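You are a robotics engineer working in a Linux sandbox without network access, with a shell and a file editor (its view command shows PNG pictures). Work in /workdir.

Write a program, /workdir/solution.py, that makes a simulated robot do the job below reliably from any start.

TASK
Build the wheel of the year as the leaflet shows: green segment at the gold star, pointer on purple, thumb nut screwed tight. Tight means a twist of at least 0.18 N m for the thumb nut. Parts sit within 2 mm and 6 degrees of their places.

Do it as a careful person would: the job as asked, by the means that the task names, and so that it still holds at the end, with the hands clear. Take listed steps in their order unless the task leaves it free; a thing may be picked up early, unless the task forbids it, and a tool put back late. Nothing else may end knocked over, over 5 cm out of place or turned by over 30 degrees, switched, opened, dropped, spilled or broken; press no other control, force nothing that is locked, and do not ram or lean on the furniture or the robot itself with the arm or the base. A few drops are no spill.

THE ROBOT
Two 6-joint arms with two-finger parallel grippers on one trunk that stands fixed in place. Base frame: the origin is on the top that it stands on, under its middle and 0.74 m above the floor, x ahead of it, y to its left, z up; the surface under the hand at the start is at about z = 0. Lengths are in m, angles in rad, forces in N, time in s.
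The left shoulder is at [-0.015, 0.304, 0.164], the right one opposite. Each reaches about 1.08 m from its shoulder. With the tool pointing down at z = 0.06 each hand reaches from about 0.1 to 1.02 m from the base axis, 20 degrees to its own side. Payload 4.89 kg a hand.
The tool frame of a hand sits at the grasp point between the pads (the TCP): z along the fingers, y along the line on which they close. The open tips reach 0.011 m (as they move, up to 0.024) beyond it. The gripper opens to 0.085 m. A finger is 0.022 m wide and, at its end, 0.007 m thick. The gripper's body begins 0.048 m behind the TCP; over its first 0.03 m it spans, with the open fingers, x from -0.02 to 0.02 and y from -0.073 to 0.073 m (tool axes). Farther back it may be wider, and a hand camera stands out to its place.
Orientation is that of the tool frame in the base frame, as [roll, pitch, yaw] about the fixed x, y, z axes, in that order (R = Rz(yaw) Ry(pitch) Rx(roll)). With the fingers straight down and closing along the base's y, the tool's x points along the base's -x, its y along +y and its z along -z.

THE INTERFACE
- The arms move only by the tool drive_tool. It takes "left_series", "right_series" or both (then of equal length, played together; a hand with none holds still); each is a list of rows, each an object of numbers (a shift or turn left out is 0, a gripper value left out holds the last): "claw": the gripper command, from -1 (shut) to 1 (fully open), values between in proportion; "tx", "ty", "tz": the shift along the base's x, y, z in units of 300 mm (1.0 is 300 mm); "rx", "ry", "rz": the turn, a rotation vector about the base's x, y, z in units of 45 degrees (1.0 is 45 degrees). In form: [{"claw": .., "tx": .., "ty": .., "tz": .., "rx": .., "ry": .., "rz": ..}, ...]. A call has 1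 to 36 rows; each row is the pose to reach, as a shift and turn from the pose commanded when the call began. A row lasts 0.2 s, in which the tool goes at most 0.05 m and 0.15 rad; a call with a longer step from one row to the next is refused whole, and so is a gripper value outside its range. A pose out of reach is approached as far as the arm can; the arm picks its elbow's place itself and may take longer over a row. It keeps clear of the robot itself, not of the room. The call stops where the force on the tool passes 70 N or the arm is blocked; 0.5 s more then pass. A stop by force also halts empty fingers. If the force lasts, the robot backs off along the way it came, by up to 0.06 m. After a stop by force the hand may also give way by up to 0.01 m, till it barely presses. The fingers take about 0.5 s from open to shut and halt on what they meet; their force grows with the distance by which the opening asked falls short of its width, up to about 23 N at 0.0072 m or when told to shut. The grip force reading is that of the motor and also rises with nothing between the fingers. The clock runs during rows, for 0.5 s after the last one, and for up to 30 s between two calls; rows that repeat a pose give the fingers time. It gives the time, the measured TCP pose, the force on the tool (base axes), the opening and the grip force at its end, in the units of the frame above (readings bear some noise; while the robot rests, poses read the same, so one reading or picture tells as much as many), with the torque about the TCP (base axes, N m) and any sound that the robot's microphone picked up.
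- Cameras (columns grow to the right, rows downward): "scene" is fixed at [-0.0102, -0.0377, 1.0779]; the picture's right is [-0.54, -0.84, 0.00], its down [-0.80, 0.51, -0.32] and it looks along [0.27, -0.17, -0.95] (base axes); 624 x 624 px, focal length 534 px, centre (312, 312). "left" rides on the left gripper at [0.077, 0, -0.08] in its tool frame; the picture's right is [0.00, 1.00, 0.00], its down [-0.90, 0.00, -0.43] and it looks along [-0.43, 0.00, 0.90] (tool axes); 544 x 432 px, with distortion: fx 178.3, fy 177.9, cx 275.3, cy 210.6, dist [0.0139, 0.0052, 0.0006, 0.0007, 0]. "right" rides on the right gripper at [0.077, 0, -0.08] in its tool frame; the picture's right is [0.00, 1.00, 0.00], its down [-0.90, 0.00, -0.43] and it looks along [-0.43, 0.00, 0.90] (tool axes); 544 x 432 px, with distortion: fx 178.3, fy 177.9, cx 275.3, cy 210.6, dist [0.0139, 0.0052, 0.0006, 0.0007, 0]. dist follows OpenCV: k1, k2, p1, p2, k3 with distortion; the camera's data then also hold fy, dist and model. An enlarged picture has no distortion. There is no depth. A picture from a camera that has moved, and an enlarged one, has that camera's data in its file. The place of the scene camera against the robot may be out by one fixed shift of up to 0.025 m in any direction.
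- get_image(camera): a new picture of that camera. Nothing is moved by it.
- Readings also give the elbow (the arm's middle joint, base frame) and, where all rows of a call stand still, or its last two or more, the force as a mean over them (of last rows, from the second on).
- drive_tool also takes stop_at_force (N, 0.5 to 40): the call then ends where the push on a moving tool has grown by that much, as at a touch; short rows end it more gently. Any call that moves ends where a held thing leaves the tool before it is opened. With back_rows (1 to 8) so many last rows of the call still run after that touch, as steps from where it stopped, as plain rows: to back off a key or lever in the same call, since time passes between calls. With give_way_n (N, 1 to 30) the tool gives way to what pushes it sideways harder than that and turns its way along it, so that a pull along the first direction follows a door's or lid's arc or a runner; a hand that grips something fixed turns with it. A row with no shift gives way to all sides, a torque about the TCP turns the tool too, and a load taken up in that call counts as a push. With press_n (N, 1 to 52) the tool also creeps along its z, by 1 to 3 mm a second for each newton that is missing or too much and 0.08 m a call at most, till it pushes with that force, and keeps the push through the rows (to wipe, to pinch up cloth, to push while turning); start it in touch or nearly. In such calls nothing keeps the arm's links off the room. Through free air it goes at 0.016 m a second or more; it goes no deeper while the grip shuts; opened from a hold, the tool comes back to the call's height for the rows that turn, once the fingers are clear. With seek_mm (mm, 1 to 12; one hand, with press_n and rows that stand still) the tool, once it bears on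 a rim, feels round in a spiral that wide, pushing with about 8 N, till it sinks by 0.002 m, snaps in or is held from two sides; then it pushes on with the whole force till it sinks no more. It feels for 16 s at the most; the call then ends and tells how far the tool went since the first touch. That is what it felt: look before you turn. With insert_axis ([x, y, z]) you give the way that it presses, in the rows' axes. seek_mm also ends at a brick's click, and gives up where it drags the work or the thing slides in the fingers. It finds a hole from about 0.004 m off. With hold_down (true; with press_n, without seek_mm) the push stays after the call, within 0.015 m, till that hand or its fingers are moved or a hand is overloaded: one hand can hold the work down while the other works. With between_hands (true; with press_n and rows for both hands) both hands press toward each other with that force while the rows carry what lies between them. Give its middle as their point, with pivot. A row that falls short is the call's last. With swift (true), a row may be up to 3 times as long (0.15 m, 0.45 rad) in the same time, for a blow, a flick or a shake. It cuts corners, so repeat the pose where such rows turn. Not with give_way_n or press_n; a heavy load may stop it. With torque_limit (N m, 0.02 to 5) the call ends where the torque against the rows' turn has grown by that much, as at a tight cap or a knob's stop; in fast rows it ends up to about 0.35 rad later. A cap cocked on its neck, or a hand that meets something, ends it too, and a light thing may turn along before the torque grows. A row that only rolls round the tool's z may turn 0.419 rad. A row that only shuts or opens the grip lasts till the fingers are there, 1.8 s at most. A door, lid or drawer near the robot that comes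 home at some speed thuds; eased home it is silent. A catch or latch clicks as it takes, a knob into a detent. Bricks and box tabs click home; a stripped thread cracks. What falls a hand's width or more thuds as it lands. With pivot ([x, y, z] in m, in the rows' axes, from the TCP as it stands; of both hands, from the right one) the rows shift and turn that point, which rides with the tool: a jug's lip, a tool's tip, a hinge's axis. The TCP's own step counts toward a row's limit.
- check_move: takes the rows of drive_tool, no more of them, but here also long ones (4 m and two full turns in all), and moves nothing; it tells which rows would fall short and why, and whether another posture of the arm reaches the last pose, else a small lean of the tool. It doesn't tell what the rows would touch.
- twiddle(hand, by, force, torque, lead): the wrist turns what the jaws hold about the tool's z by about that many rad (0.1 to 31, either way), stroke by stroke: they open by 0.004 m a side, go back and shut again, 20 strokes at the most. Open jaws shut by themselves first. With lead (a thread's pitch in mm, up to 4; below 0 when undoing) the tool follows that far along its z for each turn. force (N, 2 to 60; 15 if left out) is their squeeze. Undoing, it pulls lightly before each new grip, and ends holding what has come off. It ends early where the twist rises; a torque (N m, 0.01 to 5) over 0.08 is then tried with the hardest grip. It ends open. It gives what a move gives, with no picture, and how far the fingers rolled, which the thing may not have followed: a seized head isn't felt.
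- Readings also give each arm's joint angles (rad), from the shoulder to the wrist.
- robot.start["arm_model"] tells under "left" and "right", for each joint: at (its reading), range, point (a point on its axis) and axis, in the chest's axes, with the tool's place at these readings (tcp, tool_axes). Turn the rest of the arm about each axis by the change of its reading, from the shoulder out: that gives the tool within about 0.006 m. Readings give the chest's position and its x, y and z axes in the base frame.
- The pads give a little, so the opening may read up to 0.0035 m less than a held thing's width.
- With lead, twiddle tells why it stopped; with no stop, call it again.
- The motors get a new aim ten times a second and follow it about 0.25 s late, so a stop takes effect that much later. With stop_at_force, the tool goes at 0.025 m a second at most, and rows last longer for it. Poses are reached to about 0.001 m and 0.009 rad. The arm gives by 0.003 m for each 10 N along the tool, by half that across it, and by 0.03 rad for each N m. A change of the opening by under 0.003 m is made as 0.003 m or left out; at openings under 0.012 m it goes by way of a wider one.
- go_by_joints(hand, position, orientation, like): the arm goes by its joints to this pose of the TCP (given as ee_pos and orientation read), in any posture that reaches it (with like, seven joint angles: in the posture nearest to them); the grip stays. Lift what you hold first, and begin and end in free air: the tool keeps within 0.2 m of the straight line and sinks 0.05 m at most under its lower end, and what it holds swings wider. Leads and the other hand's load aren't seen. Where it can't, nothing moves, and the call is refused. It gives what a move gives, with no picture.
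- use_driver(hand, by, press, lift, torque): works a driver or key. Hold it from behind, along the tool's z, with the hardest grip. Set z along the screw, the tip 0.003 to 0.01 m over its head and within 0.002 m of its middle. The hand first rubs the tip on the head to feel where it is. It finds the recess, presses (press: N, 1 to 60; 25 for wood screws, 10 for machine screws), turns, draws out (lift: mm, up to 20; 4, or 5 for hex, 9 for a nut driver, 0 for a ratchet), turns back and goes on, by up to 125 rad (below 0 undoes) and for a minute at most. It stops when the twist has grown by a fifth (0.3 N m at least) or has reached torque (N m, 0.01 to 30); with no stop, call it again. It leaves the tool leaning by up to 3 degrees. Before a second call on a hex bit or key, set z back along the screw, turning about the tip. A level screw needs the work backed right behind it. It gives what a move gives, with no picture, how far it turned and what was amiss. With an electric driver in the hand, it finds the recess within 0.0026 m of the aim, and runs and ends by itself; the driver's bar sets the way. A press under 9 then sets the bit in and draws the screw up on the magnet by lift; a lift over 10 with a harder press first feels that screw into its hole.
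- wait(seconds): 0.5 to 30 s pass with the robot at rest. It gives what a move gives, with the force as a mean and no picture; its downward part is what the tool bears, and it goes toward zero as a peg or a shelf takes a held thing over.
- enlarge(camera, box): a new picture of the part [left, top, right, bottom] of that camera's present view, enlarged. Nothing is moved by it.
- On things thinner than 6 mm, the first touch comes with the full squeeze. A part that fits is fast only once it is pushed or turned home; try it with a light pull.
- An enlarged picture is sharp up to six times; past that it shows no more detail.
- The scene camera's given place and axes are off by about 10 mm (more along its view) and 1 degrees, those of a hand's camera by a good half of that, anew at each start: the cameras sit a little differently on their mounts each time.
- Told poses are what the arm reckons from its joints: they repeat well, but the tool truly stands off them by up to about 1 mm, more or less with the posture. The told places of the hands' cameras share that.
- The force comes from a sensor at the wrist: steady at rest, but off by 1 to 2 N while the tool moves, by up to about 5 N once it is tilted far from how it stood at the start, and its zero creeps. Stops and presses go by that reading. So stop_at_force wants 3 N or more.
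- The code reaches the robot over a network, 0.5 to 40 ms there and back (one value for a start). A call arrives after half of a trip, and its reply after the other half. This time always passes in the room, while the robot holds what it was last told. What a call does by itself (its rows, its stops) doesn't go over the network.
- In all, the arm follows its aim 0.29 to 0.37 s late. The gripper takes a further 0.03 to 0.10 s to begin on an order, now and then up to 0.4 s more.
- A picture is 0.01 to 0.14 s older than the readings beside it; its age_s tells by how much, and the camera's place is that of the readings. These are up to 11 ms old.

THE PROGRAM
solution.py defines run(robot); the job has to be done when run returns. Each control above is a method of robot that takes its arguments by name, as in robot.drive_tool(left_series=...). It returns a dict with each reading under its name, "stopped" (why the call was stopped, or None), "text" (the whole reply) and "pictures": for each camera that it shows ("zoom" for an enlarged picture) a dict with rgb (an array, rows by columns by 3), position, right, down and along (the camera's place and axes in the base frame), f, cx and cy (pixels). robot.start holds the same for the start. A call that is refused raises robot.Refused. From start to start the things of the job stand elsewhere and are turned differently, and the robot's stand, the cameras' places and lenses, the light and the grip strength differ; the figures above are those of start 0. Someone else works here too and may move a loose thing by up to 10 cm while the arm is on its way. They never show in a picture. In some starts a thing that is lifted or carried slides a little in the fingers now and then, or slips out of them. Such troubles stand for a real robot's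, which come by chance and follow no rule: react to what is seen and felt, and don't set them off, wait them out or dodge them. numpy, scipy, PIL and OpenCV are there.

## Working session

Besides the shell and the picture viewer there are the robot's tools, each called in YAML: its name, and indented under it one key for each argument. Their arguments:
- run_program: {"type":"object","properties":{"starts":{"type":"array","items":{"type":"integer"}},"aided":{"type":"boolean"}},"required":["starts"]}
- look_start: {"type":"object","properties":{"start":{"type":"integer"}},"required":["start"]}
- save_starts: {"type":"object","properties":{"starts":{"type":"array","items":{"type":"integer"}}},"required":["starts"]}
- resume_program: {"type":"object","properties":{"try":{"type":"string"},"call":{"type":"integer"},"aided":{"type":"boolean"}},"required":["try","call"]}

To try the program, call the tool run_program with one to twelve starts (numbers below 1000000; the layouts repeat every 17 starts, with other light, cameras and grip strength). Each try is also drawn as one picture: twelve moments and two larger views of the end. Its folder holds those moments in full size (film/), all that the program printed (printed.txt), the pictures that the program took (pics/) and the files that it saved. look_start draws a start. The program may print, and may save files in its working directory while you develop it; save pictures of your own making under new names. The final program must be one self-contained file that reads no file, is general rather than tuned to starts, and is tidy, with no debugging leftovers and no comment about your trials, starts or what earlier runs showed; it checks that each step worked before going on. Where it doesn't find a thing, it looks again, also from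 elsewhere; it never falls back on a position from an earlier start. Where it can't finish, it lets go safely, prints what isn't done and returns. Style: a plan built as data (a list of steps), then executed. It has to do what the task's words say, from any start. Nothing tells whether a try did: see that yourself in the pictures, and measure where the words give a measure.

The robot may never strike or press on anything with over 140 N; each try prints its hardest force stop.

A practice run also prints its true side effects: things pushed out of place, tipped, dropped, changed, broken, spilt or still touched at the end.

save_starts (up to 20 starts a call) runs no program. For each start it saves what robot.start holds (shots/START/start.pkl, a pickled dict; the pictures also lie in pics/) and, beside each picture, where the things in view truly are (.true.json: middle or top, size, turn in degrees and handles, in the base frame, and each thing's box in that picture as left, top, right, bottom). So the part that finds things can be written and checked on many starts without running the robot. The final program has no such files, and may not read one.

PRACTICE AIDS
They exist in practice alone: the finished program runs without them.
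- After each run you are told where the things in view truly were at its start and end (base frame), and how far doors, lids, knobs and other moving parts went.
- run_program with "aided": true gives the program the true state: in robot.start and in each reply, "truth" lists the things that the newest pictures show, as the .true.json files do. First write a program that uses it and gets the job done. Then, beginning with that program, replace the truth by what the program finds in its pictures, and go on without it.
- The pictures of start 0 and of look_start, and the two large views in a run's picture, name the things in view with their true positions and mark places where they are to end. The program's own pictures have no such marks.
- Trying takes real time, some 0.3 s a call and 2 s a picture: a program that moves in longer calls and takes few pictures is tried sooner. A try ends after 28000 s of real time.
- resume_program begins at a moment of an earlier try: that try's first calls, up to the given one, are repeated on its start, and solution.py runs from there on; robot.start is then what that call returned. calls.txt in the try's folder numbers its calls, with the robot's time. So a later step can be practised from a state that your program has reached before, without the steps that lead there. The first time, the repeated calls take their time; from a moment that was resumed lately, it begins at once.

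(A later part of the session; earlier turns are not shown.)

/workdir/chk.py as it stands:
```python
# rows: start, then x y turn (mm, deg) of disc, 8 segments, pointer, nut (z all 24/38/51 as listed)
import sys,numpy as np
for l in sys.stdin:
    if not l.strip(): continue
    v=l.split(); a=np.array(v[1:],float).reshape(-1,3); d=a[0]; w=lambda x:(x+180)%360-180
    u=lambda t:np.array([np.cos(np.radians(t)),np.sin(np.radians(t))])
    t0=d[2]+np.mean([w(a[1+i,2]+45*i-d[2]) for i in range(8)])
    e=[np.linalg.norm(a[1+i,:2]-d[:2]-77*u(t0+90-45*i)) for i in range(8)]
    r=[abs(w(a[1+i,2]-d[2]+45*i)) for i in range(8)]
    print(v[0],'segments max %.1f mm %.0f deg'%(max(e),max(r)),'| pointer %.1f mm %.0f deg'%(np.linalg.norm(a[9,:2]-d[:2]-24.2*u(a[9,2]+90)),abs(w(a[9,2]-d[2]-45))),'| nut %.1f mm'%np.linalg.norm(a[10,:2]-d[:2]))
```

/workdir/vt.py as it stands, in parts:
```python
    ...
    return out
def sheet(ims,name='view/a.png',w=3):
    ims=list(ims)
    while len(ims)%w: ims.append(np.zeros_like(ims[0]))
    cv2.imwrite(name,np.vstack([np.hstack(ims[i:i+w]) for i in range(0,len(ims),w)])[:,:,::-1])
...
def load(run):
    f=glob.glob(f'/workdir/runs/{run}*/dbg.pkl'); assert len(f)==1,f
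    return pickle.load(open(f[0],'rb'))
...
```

run_program:
  starts: [170000,170003,170006,170010,170011,170012,170013,170014,170015,510011,510013,510015]

```text
start 170000: the program ran to its end; ended at 566 s after 280 calls; force stops 0; side effects: none; picture: runs/029_start170000/film.png
truly, at the start (base frame, m): slate disc middle [0.279, -0.092, 0.027], turned -94.0 degrees; imbolc segment middle [0.246, 0.211, 0.008], turned -122.0 degrees; ostara segment middle [0.348, -0.44, 0.008], turned -168.0 degrees; beltane segment middle [0.123, 0.101, 0.008], turned -79.0 degrees; litha segment middle [0.335, 0.099, 0.008], turned -87.0 degrees; lammas segment middle [0.203, -0.441, 0.008], turned -1.0 degrees; mabon segment middle [0.129, 0.217, 0.008], turned 12.0 degrees; samhain segment middle [0.243, -0.291, 0.008], turned -75.0 degrees; pointer middle [0.432, 0.107, 0.005], turned -132.0 degrees; thumb nut middle [0.387, -0.317, 0.009], turned -50.0 degrees; glitter jar middle [0.46, -0.65, 0.026], turned -90.0 degrees; leaflet middle [0.619, -0.031, 0.133], turned -82.0 degrees; pigment bottle middle [0.4, -0.72, 0.061], turned -90.0 degrees; pigment bottle middle [0.32, -0.7, 0.061], turned -98.0 degrees
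truly, at the end (base frame, m): slate disc middle [0.277, -0.093, 0.027], turned -94.0 degrees; yule segment middle [0.354, -0.098, 0.024], turned -94.0 degrees; imbolc segment middle [0.328, -0.151, 0.024], turned -139.0 degrees; ostara segment middle [0.272, -0.17, 0.024], turned 176.0 degrees; beltane segment middle [0.219, -0.143, 0.024], turned 131.0 degrees; litha segment middle [0.2, -0.088, 0.024], turned 86.0 degrees; lammas segment middle [0.227, -0.035, 0.024], turned 41.0 degrees; mabon segment middle [0.282, -0.016, 0.024], turned -4.0 degrees; samhain segment middle [0.335, -0.042, 0.024], turned -49.0 degrees; pointer middle [0.296, -0.076, 0.038], turned -49.0 degrees; thumb nut middle [0.277, -0.093, 0.051], turned -72.0 degrees; journal middle [0.34, 0.491, 0.009], turned -101.0 degrees; glitter jar middle [0.46, -0.65, 0.026], turned -90.0 degrees; pigment bottle middle [0.32, -0.7, 0.061], turned -98.0 degrees
The wheel is built: segments and pointer seen in place, thumb nut tight.

start 170003: the program ran to its end; ended at 652 s after 349 calls; force stops 0; side effects: none; picture: runs/029_start170003/film.png
truly, at the start (base frame, m): slate disc middle [0.27, 0.055, 0.027], turned -93.0 degrees; yule segment middle [0.223, -0.154, 0.008], turned 68.0 degrees; imbolc segment middle [0.376, 0.364, 0.008], turned -130.0 degrees; ostara segment middle [0.312, -0.263, 0.008], turned 38.0 degrees; beltane segment middle [0.085, 0.235, 0.008], turned 2.0 degrees; litha segment middle [0.332, 0.248, 0.008], turned -93.0 degrees; lammas segment middle [0.022, -0.193, 0.008], turned 30.0 degrees; mabon segment middle [0.171, 0.355, 0.008], turned 94.0 degrees; samhain segment middle [0.387, -0.159, 0.008], turned -80.0 degrees;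 pointer middle [0.483, 0.283, 0.005], turned -39.0 degrees; thumb nut middle [0.42, -0.262, 0.009], turned -60.0 degrees; leaflet middle [0.629, -0.018, 0.133], turned -106.0 degrees; glitter jar middle [0.51, -0.5, 0.026], turned -90.0 degrees
truly, at the end (base frame, m): slate disc middle [0.269, 0.054, 0.027], turned -93.0 degrees; yule segment middle [0.346, 0.05, 0.024], turned -93.0 degrees; imbolc segment middle [0.32, -0.004, 0.024], turned -138.0 degrees; ostara segment middle [0.265, -0.023, 0.024], turned 177.0 degrees; beltane segment middle [0.211, 0.002, 0.024], turned 132.0 degrees; litha segment middle [0.192, 0.058, 0.024], turned 87.0 degrees; lammas segment middle [0.217, 0.111, 0.024], turned 42.0 degrees; mabon segment middle [0.273, 0.131, 0.024], turned -3.0 degrees; samhain segment middle [0.326, 0.105, 0.024], turned -49.0 degrees; pointer middle [0.287, 0.07, 0.038], turned -48.0 degrees; thumb nut middle [0.269, 0.054, 0.051], turned -60.0 degrees; pigment bottle middle [0.37, -0.55, 0.061], turned -98.0 degrees; pigment bottle middle [0.45, -0.57, 0.061], turned -90.0 degrees; glitter jar middle [0.51, -0.5, 0.026], turned -90.0 degrees; journal middle [0.39, 0.64, 0.009], turned -101.0 degrees
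mount pointer - the part has slipped from the fingers
The wheel is built: segments and pointer seen in place, thumb nut tight.

start 170006: the program ran to its end; ended at 804 s after 436 calls; force stops 0; side effects: none; picture: runs/029_start170006/film.png
truly, at the start (base frame, m): slate disc middle [0.314, 0.083, 0.027], turned -83.0 degrees; yule segment middle [0.128, -0.148, 0.008], turned 161.0 degrees; imbolc segment middle [0.447, 0.456, 0.008], turned -52.0 degrees; ostara segment middle [0.517, -0.149, 0.008], turned 2.0 degrees; beltane segment middle [0.115, 0.26, 0.008], turned 51.0 degrees; litha segment middle [0.306, 0.292, 0.008], turned -73.0 degrees; lammas segment middle [0.133, -0.291, 0.008], turned -68.0 degrees; mabon segment middle [0.213, 0.389, 0.008], turned 20.0 degrees; samhain segment middle [0.272, -0.144, 0.008], turned 100.0 degrees; pointer middle [0.463, 0.338, 0.005], turned -174.0 degrees; thumb nut middle [0.442, -0.119, 0.009], turned -83.0 degrees; leaflet middle [0.665, 0.141, 0.133], turned -83.0 degrees; journal middle [0.39, 0.69, 0.009], turned -101.0 degrees; glitter jar middle [0.51, -0.45, 0.026], turned -90.0 degrees
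truly, at the end (base frame, m): slate disc middle [0.313, 0.082, 0.027], turned -83.0 degrees; yule segment middle [0.389, 0.091, 0.024], turned -83.0 degrees; imbolc segment middle [0.374, 0.035, 0.024], turned -128.0 degrees; ostara segment middle [0.322, 0.005, 0.024], turned -173.0 degrees; beltane segment middle [0.266, 0.022, 0.024], turned 142.0 degrees; litha segment middle [0.237, 0.073, 0.024], turned 97.0 degrees; lammas segment middle [0.253, 0.13, 0.024], turned 52.0 degrees; mabon segment middle [0.304, 0.158, 0.024], turned 7.0 degrees; samhain segment middle [0.361, 0.143, 0.024], turned -39.0 degrees; pointer middle [0.328, 0.101, 0.038], turned -38.0 degrees; thumb nut middle [0.313, 0.082, 0.051], turned -72.0 degrees; pigment bottle middle [0.37, -0.5, 0.061], turned -98.0 degrees; pigment bottle middle [0.45, -0.52, 0.061], turned -90.0 degrees; glitter jar middle [0.51, -0.45, 0.026], turned -90.0 degrees
mount red - the part has slipped from the fingers
mount red - the part has slipped from the fingers
mount purple - the part has slipped from the fingers
The wheel is built: segments and pointer seen in place, thumb nut tight.

start 170010: the program ran to its end; ended at 598 s after 319 calls; force stops 0; side effects: none; picture: runs/029_start170010/film.png
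truly, at the start (base frame, m): slate disc middle [0.287, 0.012, 0.027], turned -90.0 degrees; imbolc segment middle [0.34, 0.308, 0.008], turned 91.0 degrees; ostara segment middle [0.506, -0.283, 0.008], turned 120.0 degrees; beltane segment middle [0.257, 0.201, 0.008], turned -102.0 degrees; litha segment middle [0.341, 0.201, 0.008], turned -75.0 degrees; mabon segment middle [0.015, 0.156, 0.008], turned 153.0 degrees; samhain segment middle [0.346, -0.181, 0.008], turned -113.0 degrees; pointer middle [0.435, 0.305, 0.005], turned -28.0 degrees; thumb nut middle [0.47, -0.104, 0.009], turned -120.0 degrees; leaflet middle [0.621, -0.001, 0.133], turned -91.0 degrees; glitter jar middle [0.51, -0.55, 0.026], turned -90.0 degrees
truly, at the end (base frame, m): slate disc middle [0.285, 0.011, 0.027], turned -90.0 degrees; yule segment middle [0.362, 0.011, 0.024], turned -90.0 degrees; imbolc segment middle [0.34, -0.043, 0.024], turned -135.0 degrees; ostara segment middle [0.285, -0.066, 0.024], turned 180.0 degrees; beltane segment middle [0.231, -0.044, 0.024], turned 135.0 degrees; litha segment middle [0.209, 0.011, 0.024], turned 90.0 degrees; lammas segment middle [0.231, 0.066, 0.024], turned 45.0 degrees; mabon segment middle [0.286, 0.088, 0.024], turned 0.0 degrees; samhain segment middle [0.34, 0.065, 0.024], turned -45.0 degrees; pointer middle [0.303, 0.029, 0.038], turned -45.0 degrees; thumb nut middle [0.285, 0.011, 0.051], turned -136.0 degrees; pigment bottle middle [0.37, -0.6, 0.061], turned -98.0 degrees; glitter jar middle [0.51, -0.55, 0.026], turned -90.0 degrees; pigment bottle middle [0.45, -0.62, 0.061], turned -90.0 degrees; journal middle [0.39, 0.591, 0.009], turned -101.0 degrees
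mount green - the part has slipped from the fingers
mount purple - the part has slipped from the fingers
The wheel is built: segments and pointer seen in place, thumb nut tight.

start 170011: the program ran to its end; ended at 663 s after 366 calls; force stops 0; side effects: none; picture: runs/029_start170011/film.png
truly, at the start (base frame, m): slate disc middle [0.289, 0.002, 0.027], turned -98.0 degrees; yule segment middle [0.035, -0.115, 0.008], turned 3.0 degrees; imbolc segment middle [0.38, 0.345, 0.008], turned -80.0 degrees; ostara segment middle [0.322, -0.306, 0.008], turned -148.0 degrees; beltane segment middle [0.198, 0.206, 0.008], turned -93.0 degrees; litha segment middle [0.3, 0.236, 0.008], turned -114.0 degrees; mabon segment middle [0.173, 0.364, 0.008], turned 17.0 degrees; samhain segment middle [0.302, -0.201, 0.008], turned -109.0 degrees; pointer middle [0.381, 0.208, 0.005], turned 168.0 degrees; thumb nut middle [0.447, -0.218, 0.009], turned -117.0 degrees; leaflet middle [0.595, -0.096, 0.133], turned -94.0 degrees; glitter jar middle [0.51, -0.55, 0.026], turned -90.0 degrees; pigment bottle middle [0.45, -0.62, 0.061], turned -90.0 degrees; pigment bottle middle [0.37, -0.6, 0.061], turned -98.0 degrees
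truly, at the end (base frame, m): slate disc middle [0.288, 0.0, 0.027], turned -98.0 degrees; yule segment middle [0.364, -0.01, 0.024], turned -98.0 degrees; imbolc segment middle [0.334, -0.061, 0.024], turned -143.0 degrees; ostara segment middle [0.278, -0.076, 0.024], turned 172.0 degrees; beltane segment middle [0.227, -0.046, 0.024], turned 127.0 degrees; litha segment middle [0.212, 0.01, 0.024], turned 82.0 degrees; lammas segment middle [0.242, 0.062, 0.024], turned 37.0 degrees; mabon segment middle [0.299, 0.077, 0.024], turned -8.0 degrees; samhain segment middle [0.349, 0.047, 0.024], turned -53.0 degrees; pointer middle [0.307, 0.015, 0.038], turned -53.0 degrees; thumb nut middle [0.288, 0.0, 0.051], turned -142.0 degrees; pigment bottle middle [0.37, -0.6, 0.061], turned -98.0 degrees; glitter jar middle [0.51, -0.55, 0.026], turned -90.0 degrees; pigment bottle middle [0.45, -0.62, 0.061], turned -90.0 degrees; journal middle [0.39, 0.59, 0.009], turned -101.0 degrees; leaflet middle [0.595, -0.096, 0.133], turned -94.0 degrees
mount green - the part was not where it had been seen
The wheel is built: segments and pointer seen in place, thumb nut tight.

start 170012: the program ran to its end; ended at 595 s after 291 calls; force stops 0; side effects: none; picture: runs/029_start170012/film.png
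truly, at the start (base frame, m): slate disc middle [0.275, -0.02, 0.027], turned -80.0 degrees; yule segment middle [0.199, -0.26, 0.008], turned 105.0 degrees; imbolc segment middle [0.424, 0.329, 0.008], turned -84.0 degrees; ostara segment middle [0.417, -0.345, 0.008], turned 60.0 degrees; beltane segment middle [0.073, 0.169, 0.008], turned -115.0 degrees; litha segment middle [0.341, 0.247, 0.008], turned -91.0 degrees; lammas segment middle [0.299, -0.354, 0.008], turned -166.0 degrees; mabon segment middle [0.186, 0.241, 0.008], turned -159.0 degrees; samhain segment middle [0.304, -0.234, 0.008], turned -31.0 degrees; pointer middle [0.519, 0.19, 0.005], turned -112.0 degrees; thumb nut middle [0.419, -0.204, 0.009], turned -35.0 degrees; leaflet middle [0.606, -0.078, 0.133], turned -87.0 degrees; glitter jar middle [0.51, -0.55, 0.026], turned -90.0 degrees; pigment bottle middle [0.45, -0.62, 0.061], turned -90.0 degrees; pigment bottle middle [0.37, -0.6, 0.061], turned -98.0 degrees
truly, at the end (base frame, m): slate disc middle [0.274, -0.02, 0.027], turned -80.0 degrees; yule segment middle [0.35, -0.007, 0.024], turned -80.0 degrees; imbolc segment middle [0.337, -0.065, 0.024], turned -125.0 degrees; ostara segment middle [0.288, -0.096, 0.024], turned -170.0 degrees; beltane segment middle [0.23, -0.084, 0.024], turned 145.0 degrees; litha segment middle [0.198, -0.034, 0.024], turned 100.0 degrees; lammas segment middle [0.21, 0.023, 0.024], turned 55.0 degrees; mabon segment middle [0.26, 0.056, 0.024], turned 10.0 degrees; samhain segment middle [0.318, 0.042, 0.024], turned -35.0 degrees; pointer middle [0.288, 0.0, 0.038], turned -35.0 degrees; thumb nut middle [0.274, -0.02, 0.051], turned -33.0 degrees; pigment bottle middle [0.37, -0.6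, 0.061], turned -98.0 degrees; glitter jar middle [0.51, -0.55, 0.026], turned -90.0 degrees; pigment bottle middle [0.45, -0.62, 0.061], turned -90.0 degrees; journal middle [0.39, 0.591, 0.009], turned -101.0 degrees
The wheel is built: segments and pointer seen in place, thumb nut tight.

start 170013: the program ran to its end; ended at 596 s after 300 calls; force stops 0; side effects: none; picture: runs/029_start170013/film.png
truly, at the start (base frame, m): slate disc middle [0.268, 0.049, 0.027], turned -91.0 degrees; yule segment middle [0.031, -0.199, 0.008], turned -23.0 degrees; imbolc segment middle [0.303, 0.388, 0.008], turned 133.0 degrees; ostara segment middle [0.366, -0.316, 0.008], turned -143.0 degrees; litha segment middle [0.207, 0.24, 0.008], turned -77.0 degrees; lammas segment middle [0.248, -0.401, 0.008], turned 54.0 degrees; mabon segment middle [0.019, 0.284, 0.008], turned -138.0 degrees; samhain segment middle [0.262, -0.172, 0.008], turned -120.0 degrees; pointer middle [0.312, 0.271, 0.005], turned 178.0 degrees; thumb nut middle [0.421, -0.182, 0.009], turned 153.0 degrees; leaflet middle [0.578, 0.167, 0.133], turned -95.0 degrees; glitter jar middle [0.46, -0.5, 0.026], turned -90.0 degrees; pigment bottle middle [0.4, -0.57, 0.061], turned -90.0 degrees; pigment bottle middle [0.32, -0.55, 0.061], turned -98.0 degrees
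truly, at the end (base frame, m): slate disc middle [0.267, 0.047, 0.027], turned -91.0 degrees; yule segment middle [0.344, 0.046, 0.024], turned -91.0 degrees; imbolc segment middle [0.32, -0.008, 0.024], turned -135.0 degrees; ostara segment middle [0.266, -0.03, 0.024], turned 179.0 degrees; beltane segment middle [0.212, -0.007, 0.024], turned 135.0 degrees; litha segment middle [0.19, 0.048, 0.024], turned 89.0 degrees; lammas segment middle [0.213, 0.102, 0.024], turned 44.0 degrees; mabon segment middle [0.268, 0.124, 0.024], turned -1.0 degrees; samhain segment middle [0.322, 0.101, 0.024], turned -46.0 degrees; pointer middle [0.284, 0.064, 0.038], turned -46.0 degrees; thumb nut middle [0.267, 0.047, 0.051], turned 108.0 degrees; pigment bottle middle [0.32, -0.55, 0.061], turned -98.0 degrees; glitter jar middle [0.46, -0.5, 0.026], turned -90.0 degrees; pigment bottle middle [0.4, -0.57, 0.061], turned -90.0 degrees; leaflet middle [0.578, 0.167, 0.133], turned -95.0 degrees; journal middle [0.34, 0.641, 0.009], turned -101.0 degrees
mount white - from close by, this is not the white part
The wheel is built: segments and pointer seen in place, thumb nut tight.

start 170014: the program ran to its end; ended at 620 s after 308 calls; force stops 0; side effects: none; picture: runs/029_start170014/film.png
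truly, at the start (base frame, m): slate disc middle [0.277, -0.007, 0.027], turned -86.0 degrees; yule segment middle [0.241, -0.206, 0.008], turned -73.0 degrees; imbolc segment middle [0.315, 0.317, 0.008], turned -44.0 degrees; ostara segment middle [0.421, -0.305, 0.008], turned 66.0 degrees; beltane segment middle [0.25, 0.191, 0.008], turned -116.0 degrees; litha segment middle [0.334, 0.192, 0.008], turned -87.0 degrees; lammas segment middle [0.122, -0.27, 0.008], turned -111.0 degrees; samhain segment middle [0.325, -0.218, 0.008], turned -101.0 degrees; pointer middle [0.552, 0.251, 0.005], turned 63.0 degrees; thumb nut middle [0.41, -0.18, 0.009], turned 16.0 degrees; glitter jar middle [0.51, -0.55, 0.026], turned -90.0 degrees; leaflet middle [0.581, -0.044, 0.133], turned -89.0 degrees; pigment bottle middle [0.45, -0.62, 0.061], turned -90.0 degrees; pigment bottle middle [0.37, -0.6, 0.061], turned -98.0 degrees
truly, at the end (base frame, m): slate disc middle [0.276, -0.008, 0.027], turned -86.0 degrees; yule segment middle [0.353, -0.004, 0.024], turned -86.0 degrees; imbolc segment middle [0.333, -0.059, 0.024], turned -131.0 degrees; ostara segment middle [0.281, -0.085, 0.024], turned -176.0 degrees; beltane segment middle [0.225, -0.066, 0.024], turned 139.0 degrees; litha segment middle [0.199, -0.014, 0.024], turned 93.0 degrees; lammas segment middle [0.218, 0.042, 0.024], turned 49.0 degrees; mabon segment middle [0.271, 0.068, 0.024], turned 4.0 degrees; samhain segment middle [0.327, 0.05, 0.024], turned -42.0 degrees; pointer middle [0.292, 0.01, 0.038], turned -41.0 degrees; thumb nut middle [0.276, -0.008, 0.051], turned -18.0 degrees; pigment bottle middle [0.37, -0.6, 0.061], turned -98.0 degrees; glitter jar middle [0.51, -0.55,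 0.026], turned -90.0 degrees; pigment bottle middle [0.45, -0.62, 0.061], turned -90.0 degrees; journal middle [0.39, 0.59, 0.009], turned -101.0 degrees
mount white - the part was not where it had been seen
The wheel is built: segments and pointer seen in place, thumb nut tight.

start 170015: the program ran to its end; ended at 711 s after 405 calls; force stops 0; side effects: none; picture: runs/029_start170015/film.png
truly, at the start (base frame, m): slate disc middle [0.227, 0.002, 0.027], turned -97.0 degrees; yule segment middle [0.148, -0.235, 0.008], turned -88.0 degrees; imbolc segment middle [0.282, 0.349, 0.008], turned -126.0 degrees; ostara segment middle [0.272, -0.311, 0.008], turned -112.0 degrees; beltane segment middle [0.044, 0.194, 0.008], turned -169.0 degrees; litha segment middle [0.247, 0.233, 0.008], turned -71.0 degrees; lammas segment middle [0.019, -0.29, 0.008], turned 173.0 degrees; samhain segment middle [0.278, -0.199, 0.008], turned -93.0 degrees; pointer middle [0.515, 0.228, 0.005], turned 3.0 degrees; thumb nut middle [0.357, -0.19, 0.009], turned -79.0 degrees; leaflet middle [0.533, -0.081, 0.133], turned -98.0 degrees; glitter jar middle [0.41, -0.55, 0.026], turned -90.0 degrees; pigment bottle middle [0.35, -0.62, 0.061], turned -90.0 degrees
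truly, at the end (base frame, m): slate disc middle [0.226, 0.0, 0.027], turned -97.0 degrees; yule segment middle [0.302, -0.009, 0.024], turned -97.0 degrees; imbolc segment middle [0.273, -0.06, 0.024], turned -142.0 degrees; ostara segment middle [0.216, -0.076, 0.024], turned 173.0 degrees; beltane segment middle [0.165, -0.047, 0.024], turned 128.0 degrees; litha segment middle [0.149, 0.01, 0.024], turned 83.0 degrees; lammas segment middle [0.178, 0.061, 0.024], turned 38.0 degrees; mabon segment middle [0.235, 0.077, 0.024], turned -7.0 degrees; samhain segment middle [0.286, 0.048, 0.024], turned -52.0 degrees; pointer middle [0.245, 0.015, 0.038], turned -52.0 degrees; thumb nut middle [0.226, 0.0, 0.051], turned -108.0 degrees; glitter jar middle [0.41, -0.55, 0.026], turned -90.0 degrees; pigment bottle middle [0.35, -0.62, 0.061], turned -90.0 degrees; pigment bottle middle [0.27, -0.6, 0.061], turned -98.0 degrees; journal middle [0.29, 0.591, 0.009], turned -101.0 degrees; leaflet middle [0.533, -0.081, 0.133], turned -98.0 degrees
mount blue - the part was not where it had been seen
The wheel is built: segments and pointer seen in place, thumb nut tight.

start 510011: the program ran to its end; ended at 675 s after 372 calls; force stops 0; side effects: none; picture: runs/029_start510011/film.png
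truly, at the start (base frame, m): slate disc middle [0.289, 0.002, 0.027], turned -98.0 degrees; yule segment middle [0.035, -0.115, 0.008], turned 3.0 degrees; imbolc segment middle [0.38, 0.345, 0.008], turned -80.0 degrees; ostara segment middle [0.322, -0.306, 0.008], turned -148.0 degrees; beltane segment middle [0.198, 0.206, 0.008], turned -93.0 degrees; litha segment middle [0.3, 0.236, 0.008], turned -114.0 degrees; lammas segment middle [0.16, -0.322, 0.008], turned -44.0 degrees; mabon segment middle [0.173, 0.364, 0.008], turned 17.0 degrees; samhain segment middle [0.302, -0.201, 0.008], turned -109.0 degrees; pointer middle [0.381, 0.208, 0.005], turned 168.0 degrees; thumb nut middle [0.447, -0.218, 0.009], turned -117.0 degrees; leaflet middle [0.595, -0.096, 0.133], turned -94.0 degrees; glitter jar middle [0.51, -0.55, 0.026], turned -90.0 degrees
truly, at the end (base frame, m): slate disc middle [0.288, 0.001, 0.027], turned -98.0 degrees; yule segment middle [0.364, -0.01, 0.024], turned -98.0 degrees; imbolc segment middle [0.335, -0.061, 0.024], turned -143.0 degrees; ostara segment middle [0.278, -0.076, 0.024], turned 172.0 degrees; beltane segment middle [0.227, -0.046, 0.024], turned 127.0 degrees; litha segment middle [0.212, 0.011, 0.024], turned 82.0 degrees; lammas segment middle [0.241, 0.062, 0.024], turned 37.0 degrees; mabon segment middle [0.299, 0.077, 0.024], turned -8.0 degrees; samhain segment middle [0.35, 0.047, 0.024], turned -53.0 degrees; pointer middle [0.308, 0.015, 0.038], turned -53.0 degrees; thumb nut middle [0.288, 0.001, 0.051], turned -146.0 degrees; pigment bottle middle [0.37, -0.6, 0.061], turned -98.0 degrees; glitter jar middle [0.51, -0.55, 0.026], turned -90.0 degrees; pigment bottle middle [0.45, -0.62, 0.061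], turned -90.0 degrees; journal middle [0.39, 0.59, 0.009], turned -101.0 degrees; leaflet middle [0.595, -0.096, 0.133], turned -94.0 degrees
mount red - the part was not where it had been seen
mount blue - the part has slipped from the fingers
The wheel is built: segments and pointer seen in place, thumb nut tight.

start 510013: the program ran to its end; ended at 677 s after 356 calls; force stops 0; side effects: none; picture: runs/029_start510013/film.png
truly, at the start (base frame, m): slate disc middle [0.268, 0.049, 0.027], turned -91.0 degrees; yule segment middle [0.031, -0.199, 0.008], turned -23.0 degrees; imbolc segment middle [0.303, 0.388, 0.008], turned 133.0 degrees; ostara segment middle [0.366, -0.316, 0.008], turned -143.0 degrees; beltane segment middle [0.074, 0.135, 0.008], turned 173.0 degrees; litha segment middle [0.207, 0.24, 0.008], turned -77.0 degrees; lammas segment middle [0.248, -0.401, 0.008], turned 54.0 degrees; samhain segment middle [0.262, -0.172, 0.008], turned -120.0 degrees; pointer middle [0.312, 0.271, 0.005], turned 178.0 degrees; thumb nut middle [0.421, -0.182, 0.009], turned 153.0 degrees; leaflet middle [0.578, 0.167, 0.133], turned -95.0 degrees; glitter jar middle [0.46, -0.5, 0.026], turned -90.0 degrees; pigment bottle middle [0.4, -0.57, 0.061], turned -90.0 degrees; pigment bottle middle [0.32, -0.55, 0.061], turned -98.0 degrees
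truly, at the end (base frame, m): slate disc middle [0.267, 0.048, 0.027], turned -91.0 degrees; yule segment middle [0.344, 0.047, 0.024], turned -91.0 degrees; imbolc segment middle [0.321, -0.008, 0.024], turned -136.0 degrees; ostara segment middle [0.266, -0.03, 0.024], turned 180.0 degrees; beltane segment middle [0.212, -0.006, 0.024], turned 134.0 degrees; litha segment middle [0.19, 0.049, 0.024], turned 90.0 degrees; lammas segment middle [0.213, 0.102, 0.024], turned 44.0 degrees; mabon segment middle [0.268, 0.125, 0.024], turned -1.0 degrees; samhain segment middle [0.322, 0.101, 0.024], turned -45.0 degrees; pointer middle [0.284, 0.064, 0.038], turned -45.0 degrees; thumb nut middle [0.267, 0.048, 0.051], turned 130.0 degrees; pigment bottle middle [0.32, -0.55, 0.061], turned -98.0 degrees; glitter jar middle [0.46, -0.5, 0.026], turned -90.0 degrees; pigment bottle middle [0.4, -0.57, 0.061], turned -90.0 degrees; leaflet middle [0.578, 0.167, 0.133], turned -95.0 degrees; journal middle [0.34, 0.641, 0.009], turned -101.0 degrees
mount green - the part has slipped from the fingers
mount red - the part has slipped from the fingers
mount purple - the part has slipped from the fingers
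The wheel is built: segments and pointer seen in place, thumb nut tight.

start 510015: the program ran to its end; ended at 812 s after 459 calls; force stops 0; side effects: none; picture: runs/029_start510015/film.png
truly, at the start (base frame, m): slate disc middle [0.227, 0.002, 0.027], turned -97.0 degrees; yule segment middle [0.148, -0.235, 0.008], turned -88.0 degrees; imbolc segment middle [0.283, 0.349, 0.008], turned -126.0 degrees; ostara segment middle [0.272, -0.311, 0.008], turned -112.0 degrees; beltane segment middle [0.044, 0.194, 0.008], turned -169.0 degrees; litha segment middle [0.247, 0.233, 0.008], turned -71.0 degrees; lammas segment middle [0.019, -0.29, 0.008], turned 173.0 degrees; samhain segment middle [0.278, -0.199, 0.008], turned -93.0 degrees; pointer middle [0.516, 0.228, 0.005], turned 3.0 degrees; thumb nut middle [0.357, -0.19, 0.009], turned -79.0 degrees; leaflet middle [0.533, -0.081, 0.133], turned -98.0 degrees; glitter jar middle [0.41, -0.55, 0.026], turned -90.0 degrees
truly, at the end (base frame, m): slate disc middle [0.226, -0.001, 0.027], turned -98.0 degrees; yule segment middle [0.302, -0.011, 0.024], turned -98.0 degrees; imbolc segment middle [0.273, -0.061, 0.024], turned -142.0 degrees; ostara segment middle [0.216, -0.077, 0.024], turned 173.0 degrees; beltane segment middle [0.165, -0.047, 0.024], turned 127.0 degrees; litha segment middle [0.15, 0.01, 0.024], turned 82.0 degrees; lammas segment middle [0.179, 0.061, 0.024], turned 37.0 degrees; mabon segment middle [0.236, 0.076, 0.024], turned -8.0 degrees; samhain segment middle [0.287, 0.046, 0.024], turned -52.0 degrees; pointer middle [0.245, 0.014, 0.038], turned -52.0 degrees; thumb nut middle [0.226, -0.001, 0.051], turned -127.0 degrees; glitter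 jar middle [0.41, -0.55, 0.026], turned -90.0 degrees; pigment bottle middle [0.35, -0.62, 0.061], turned -90.0 degrees; pigment bottle middle [0.27, -0.6, 0.061], turned -98.0 degrees; journal middle [0.29, 0.59, 0.009], turned -101.0 degrees; leaflet middle [0.533, -0.081, 0.133], turned -98.0 degrees
mount green - the part was not where it had been seen
mount blue - the fingers did not get round the blue part
mount blue - the part was not where it had been seen
The wheel is built: segments and pointer seen in place, thumb nut tight.
```

```bash
cd /workdir; python3 chk.py <<'E'
170000 277 -93 -94 354 -98 -94 328 -151 -139 272 -170 176 219 -143 131 200 -88 86 227 -35 41 282 -16 -4 335 -42 -49 296 -76 -49 277 -93 0
170003 269 54 -93 346 50 -93 320 -4 -138 265 -23 177 211 2 132 192 58 87 217 111 42 273 131 -3 326 105 -49 287 70 -48 269 54 0
170006 313 82 -83 389 91 -83 374 35 -128 322 5 -173 266 22 142 237 73 97 253 130 52 304 158 7 361 143 -39 328 101 -38 313 82 0
170010 285 11 -90 362 11 -90 340 -43 -135 285 -66 180 231 -44 135 209 11 90 231 66 45 286 88 0 340 65 -45 303 29 -45 285 11 0
170011 288 0 -98 364 -10 -98 334 -61 -143 278 -76 172 227 -46 127 212 10 82 242 62 37 299 77 -8 349 47 -53 307 15 -53 288 0 0
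170012 274 -20 -80 350 -7 -80 337 -65 -125 288 -96 -170 230 -84 145 198 -34 100 210 23 55 260 56 10 318 42 -35 288 0 -35 274 -20 0
170013 267 47 -91 344 46 -91 320 -8 -135 266 -30 179 212 -7 135 190 48 89 213 102 44 268 124 -1 322 101 -46 284 64 -46 267 47 0
170014 276 -8 -86 353 -4 -86 333 -59 -131 281 -85 -176 225 -66 139 199 -14 93 218 42 49 271 68 4 327 50 -42 292 10 -41 276 -8 0
170015 226 0 -97 302 -9 -97 273 -60 -142 216 -76 173 165 -47 128 149 10 83 178 61 38 235 77 -7 286 48 -52 245 15 -52 226 0 0
510011 288 1 -98 364 -10 -98 335 -61 -143 278 -76 172 227 -46 127 212 11 82 241 62 37 299 77 -8 350 47 -53 308 15 -53 288 1 0
510013 267 48 -91 344 47 -91 321 -8 -136 266 -30 180 212 -6 134 190 49 90 213 102 44 268 125 -1 322 101 -45 284 64 -45 267 48 0
510015 226 -1 -98 302 -11 -98 273 -61 -142 216 -77 173 165 -47 127 150 10 82 179 61 37 236 76 -8 287 46 -52 245 14 -52 226 -1 0
E
D="runs/025_* runs/026_* runs/027_* runs/029_*"; ls -d $D | wc -l
for d in $D; do cat $d/printed.txt; done | sed 's/^[a-z]* *[a-z]* - //; s/the [a-z]* part/the part/' | sort | uniq -c | sort -rn
echo tries with slips: $(for d in $D; do grep -l slipped $d/printed.txt; done | wc -l)
for d in $D; do cmp -s $d/solution.py solution.py || echo differs $d; done
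python3 - <<'E'
import cv2,numpy as np,glob,json
fs=sorted(glob.glob('runs/029_start510015/pics/*_zoom.png'))
keep=[]
for f in fs:
    p=json.load(open(f[:-3]+'json'))['position']
    print(f.split('/')[-1][:3],np.round(p,2),end='; ')
E
```

```text
170000 segments max 0.5 mm 0 deg | pointer 1.3 mm 0 deg | nut 0.0 mm
170003 segments max 0.9 mm 1 deg | pointer 0.2 mm 0 deg | nut 0.0 mm
170006 segments max 0.8 mm 1 deg | pointer 0.1 mm 0 deg | nut 0.0 mm
170010 segments max 1.0 mm 0 deg | pointer 1.3 mm 0 deg | nut 0.0 mm
170011 segments max 0.8 mm 0 deg | pointer 0.5 mm 0 deg | nut 0.0 mm
170012 segments max 1.5 mm 0 deg | pointer 0.2 mm 0 deg | nut 0.0 mm
170013 segments max 0.7 mm 1 deg | pointer 0.4 mm 0 deg | nut 0.0 mm
170014 segments max 1.0 mm 1 deg | pointer 0.3 mm 0 deg | nut 0.0 mm
170015 segments max 0.9 mm 0 deg | pointer 0.1 mm 0 deg | nut 0.0 mm
510011 segments max 1.0 mm 0 deg | pointer 0.9 mm 0 deg | nut 0.0 mm
510013 segments max 1.0 mm 1 deg | pointer 1.1 mm 1 deg | nut 0.0 mm
510015 segments max 1.2 mm 1 deg | pointer 0.1 mm 1 deg | nut 0.0 mm
41
     41 The wheel is built: segments and pointer seen in place, thumb nut tight.
     28 the part has slipped from the fingers
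     14 the part was not where it had been seen
      6 from close by, this is not the part
      1 too few clear pictures to calibrate the left camera
      1 the part cannot be lined up with its seat
      1 the nut does not become tight
      1 the fingers did not get round the part
tries with slips: 18
008 [0.3  0.04 0.42]; 012 [ 0.16 -0.02  0.22]; 015 [ 0.18 -0.06  0.19]; 018 [0.2  0.07 0.2 ]; 022 [0.16 0.03 0.23]; 025 [0.3  0.04 0.42]; 026 [0.3  0.04 0.42]; 030 [0.39 0.31 0.42]; 031 [0.39 0.31 0.42]; 036 [ 0.21 -0.17  0.42]; 037 [ 0.21 -0.17  0.42]; 044 [ 0.3  -0.04  0.42]; 047 [ 0.16 -0.03  0.22]; 051 [ 0.19 -0.07  0.19]; 054 [0.2  0.06 0.2 ]; 057 [0.16 0.02 0.23]; 061 [ 0.3  -0.04  0.42]; 062 [ 0.3  -0.04  0.42]; 065 [ 0.39 -0.3   0.42]; 066 [ 0.39 -0.3   0.42]; 071 [0.21 0.17 0.42]; 072 [0.21 0.17 0.42]; 081 [ 0.14 -0.16  0.17]; 083 [ 0.14 -0.16  0.13]; 087 [ 0.11 -0.19  0.28]; 091 [ 0.17 -0.18  0.28]; 097 [ 0.07 -0.26  0.17]; 099 [ 0.07 -0.26  0.12]; 106 [ 0.29 -0.08  0.15]; 111 [ 0.29 -0.08  0.18]; 121 [0.24 0.28 0.17]; 123 [0.24 0.28 0.12]; 130 [ 0.21 -0.11  0.15]; 136 [ 0.21 -0.11  0.18]; 145 [ 0.3  -0.24  0.17]; 147 [ 0.3  -0.24  0.12]; 154 [ 0.29 -0.09  0.15]; 158 [ 0.29 -0.08  0.18]; 168 [-0.03  0.18  0.17]; 170 [-0.03  0.18  0.13]; 176 [0.12 0.02 0.15]; 181 [0.12 0.01 0.18]; 189 [0.27 0.16 0.17]; 191 [0.27 0.16 0.13]; 198 [0.16 0.09 0.15]; 202 [0.16 0.09 0.18]; 230 [-0.01 -0.22  0.16]; 232 [-0.01 -0.22  0.12]; 248 [ 0.2  -0.17  0.17]; 250 [ 0.2  -0.17  0.12]; 257 [0.12 0.01 0.15]; 261 [0.12 0.01 0.18]; 299 [0.05 0.22 0.16]; 301 [0.06 0.22 0.14]; 361 [0.02 0.31 0.2 ]; 363 [0.02 0.31 0.15]; 380 [0.05 0.19 0.17]; 383 [0.06 0.16 0.28]; 386 [0.1  0.21 0.28]; 391 [0.09 0.21 0.17]; 393 [0.09 0.21 0.12]; 399 [0.16 0.09 0.15]; 404 [0.16 0.09 0.18]; 411 [ 0.27 -0.28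  0.17]; 413 [ 0.28 -0.28  0.12]; 420 [ 0.34 -0.01  0.15]; 422 [ 0.33 -0.01  0.15]; 427 [ 0.34 -0.02  0.18]; 430 [ 0.26 -0.05  0.28]; 437 [0.51 0.28 0.17]; 439 [0.51 0.28 0.12]; 446 [0.29 0.05 0.17]; 450 [0.28 0.05 0.2 ]; 457 [ 0.28 -0.19  0.17]; 459 [ 0.29 -0.22  0.13]; 465 [0.15 0.01 0.17]; 471 [0.15 0.01 0.22]; 474 [0.15 0.01 0.22]; 483 [0.24 0.08 0.21]; 493 [0.2  0.07 0.21]; 503 [0.18 0.06 0.22]; 506 [ 0.18 -0.03  0.28]; 
```

```bash
cd /workdir; python3 - <<'E'
import cv2,numpy as np,json
ims=[]
for n in (299,301,361,363,380,383,386,391):
    f=f'runs/029_start510015/pics/{n}_zoom.png'
    im=cv2.imread(f); k=min(400/im.shape[1],330/im.shape[0]); im=cv2.resize(im,None,fx=k,fy=k,interpolation=cv2.INTER_AREA)
    o=np.zeros((330,400,3),np.uint8); o[:im.shape[0],:im.shape[1]]=im[:330,:400]; p=json.load(open(f[:-3]+'json'))['position']
    cv2.putText(o,f'{n} cam '+str(np.round(p,2)),(3,16),0,0.5,(0,255,255),1); ims.append(o)
cv2.imwrite('view/a.png',np.vstack([np.hstack(ims[:4]),np.hstack(ims[4:])]))
E
```

```text
(no output)
```

View /workdir/view/a.png

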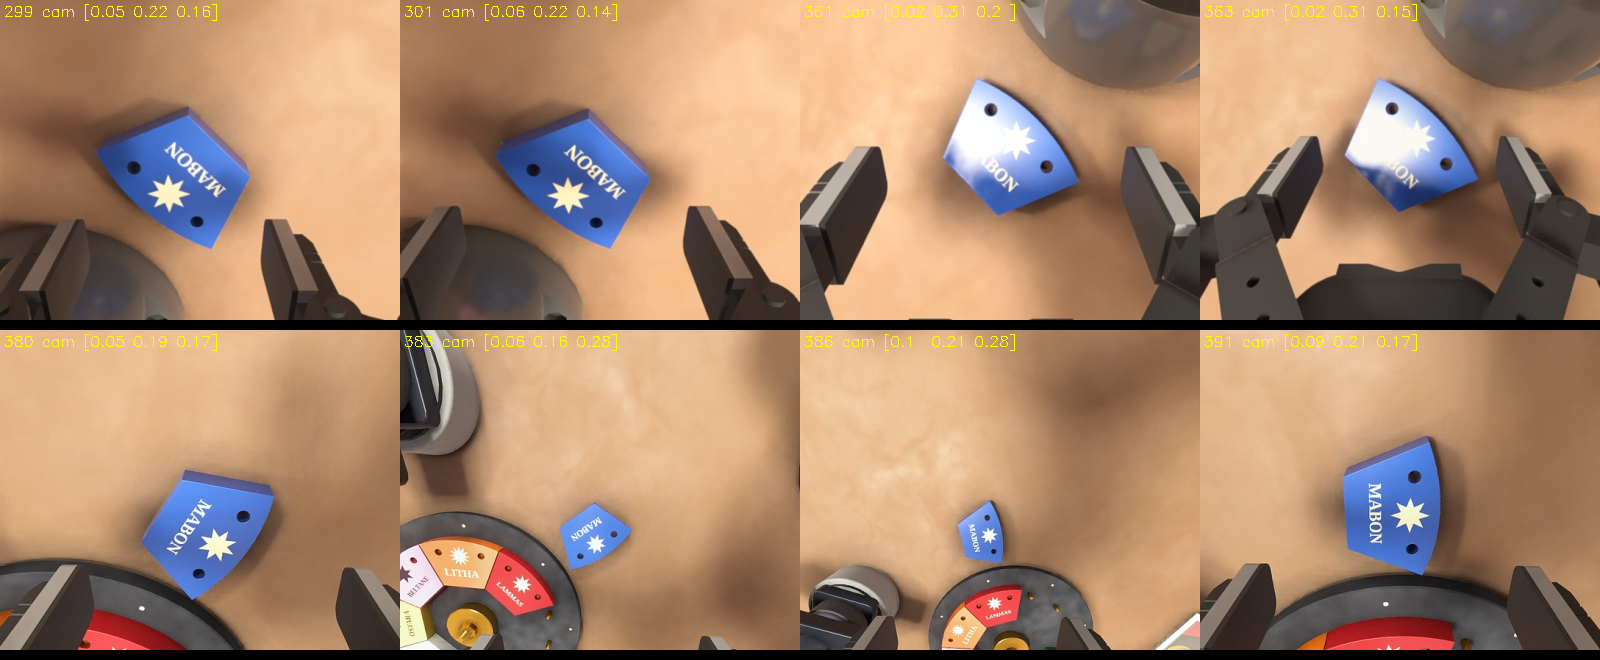

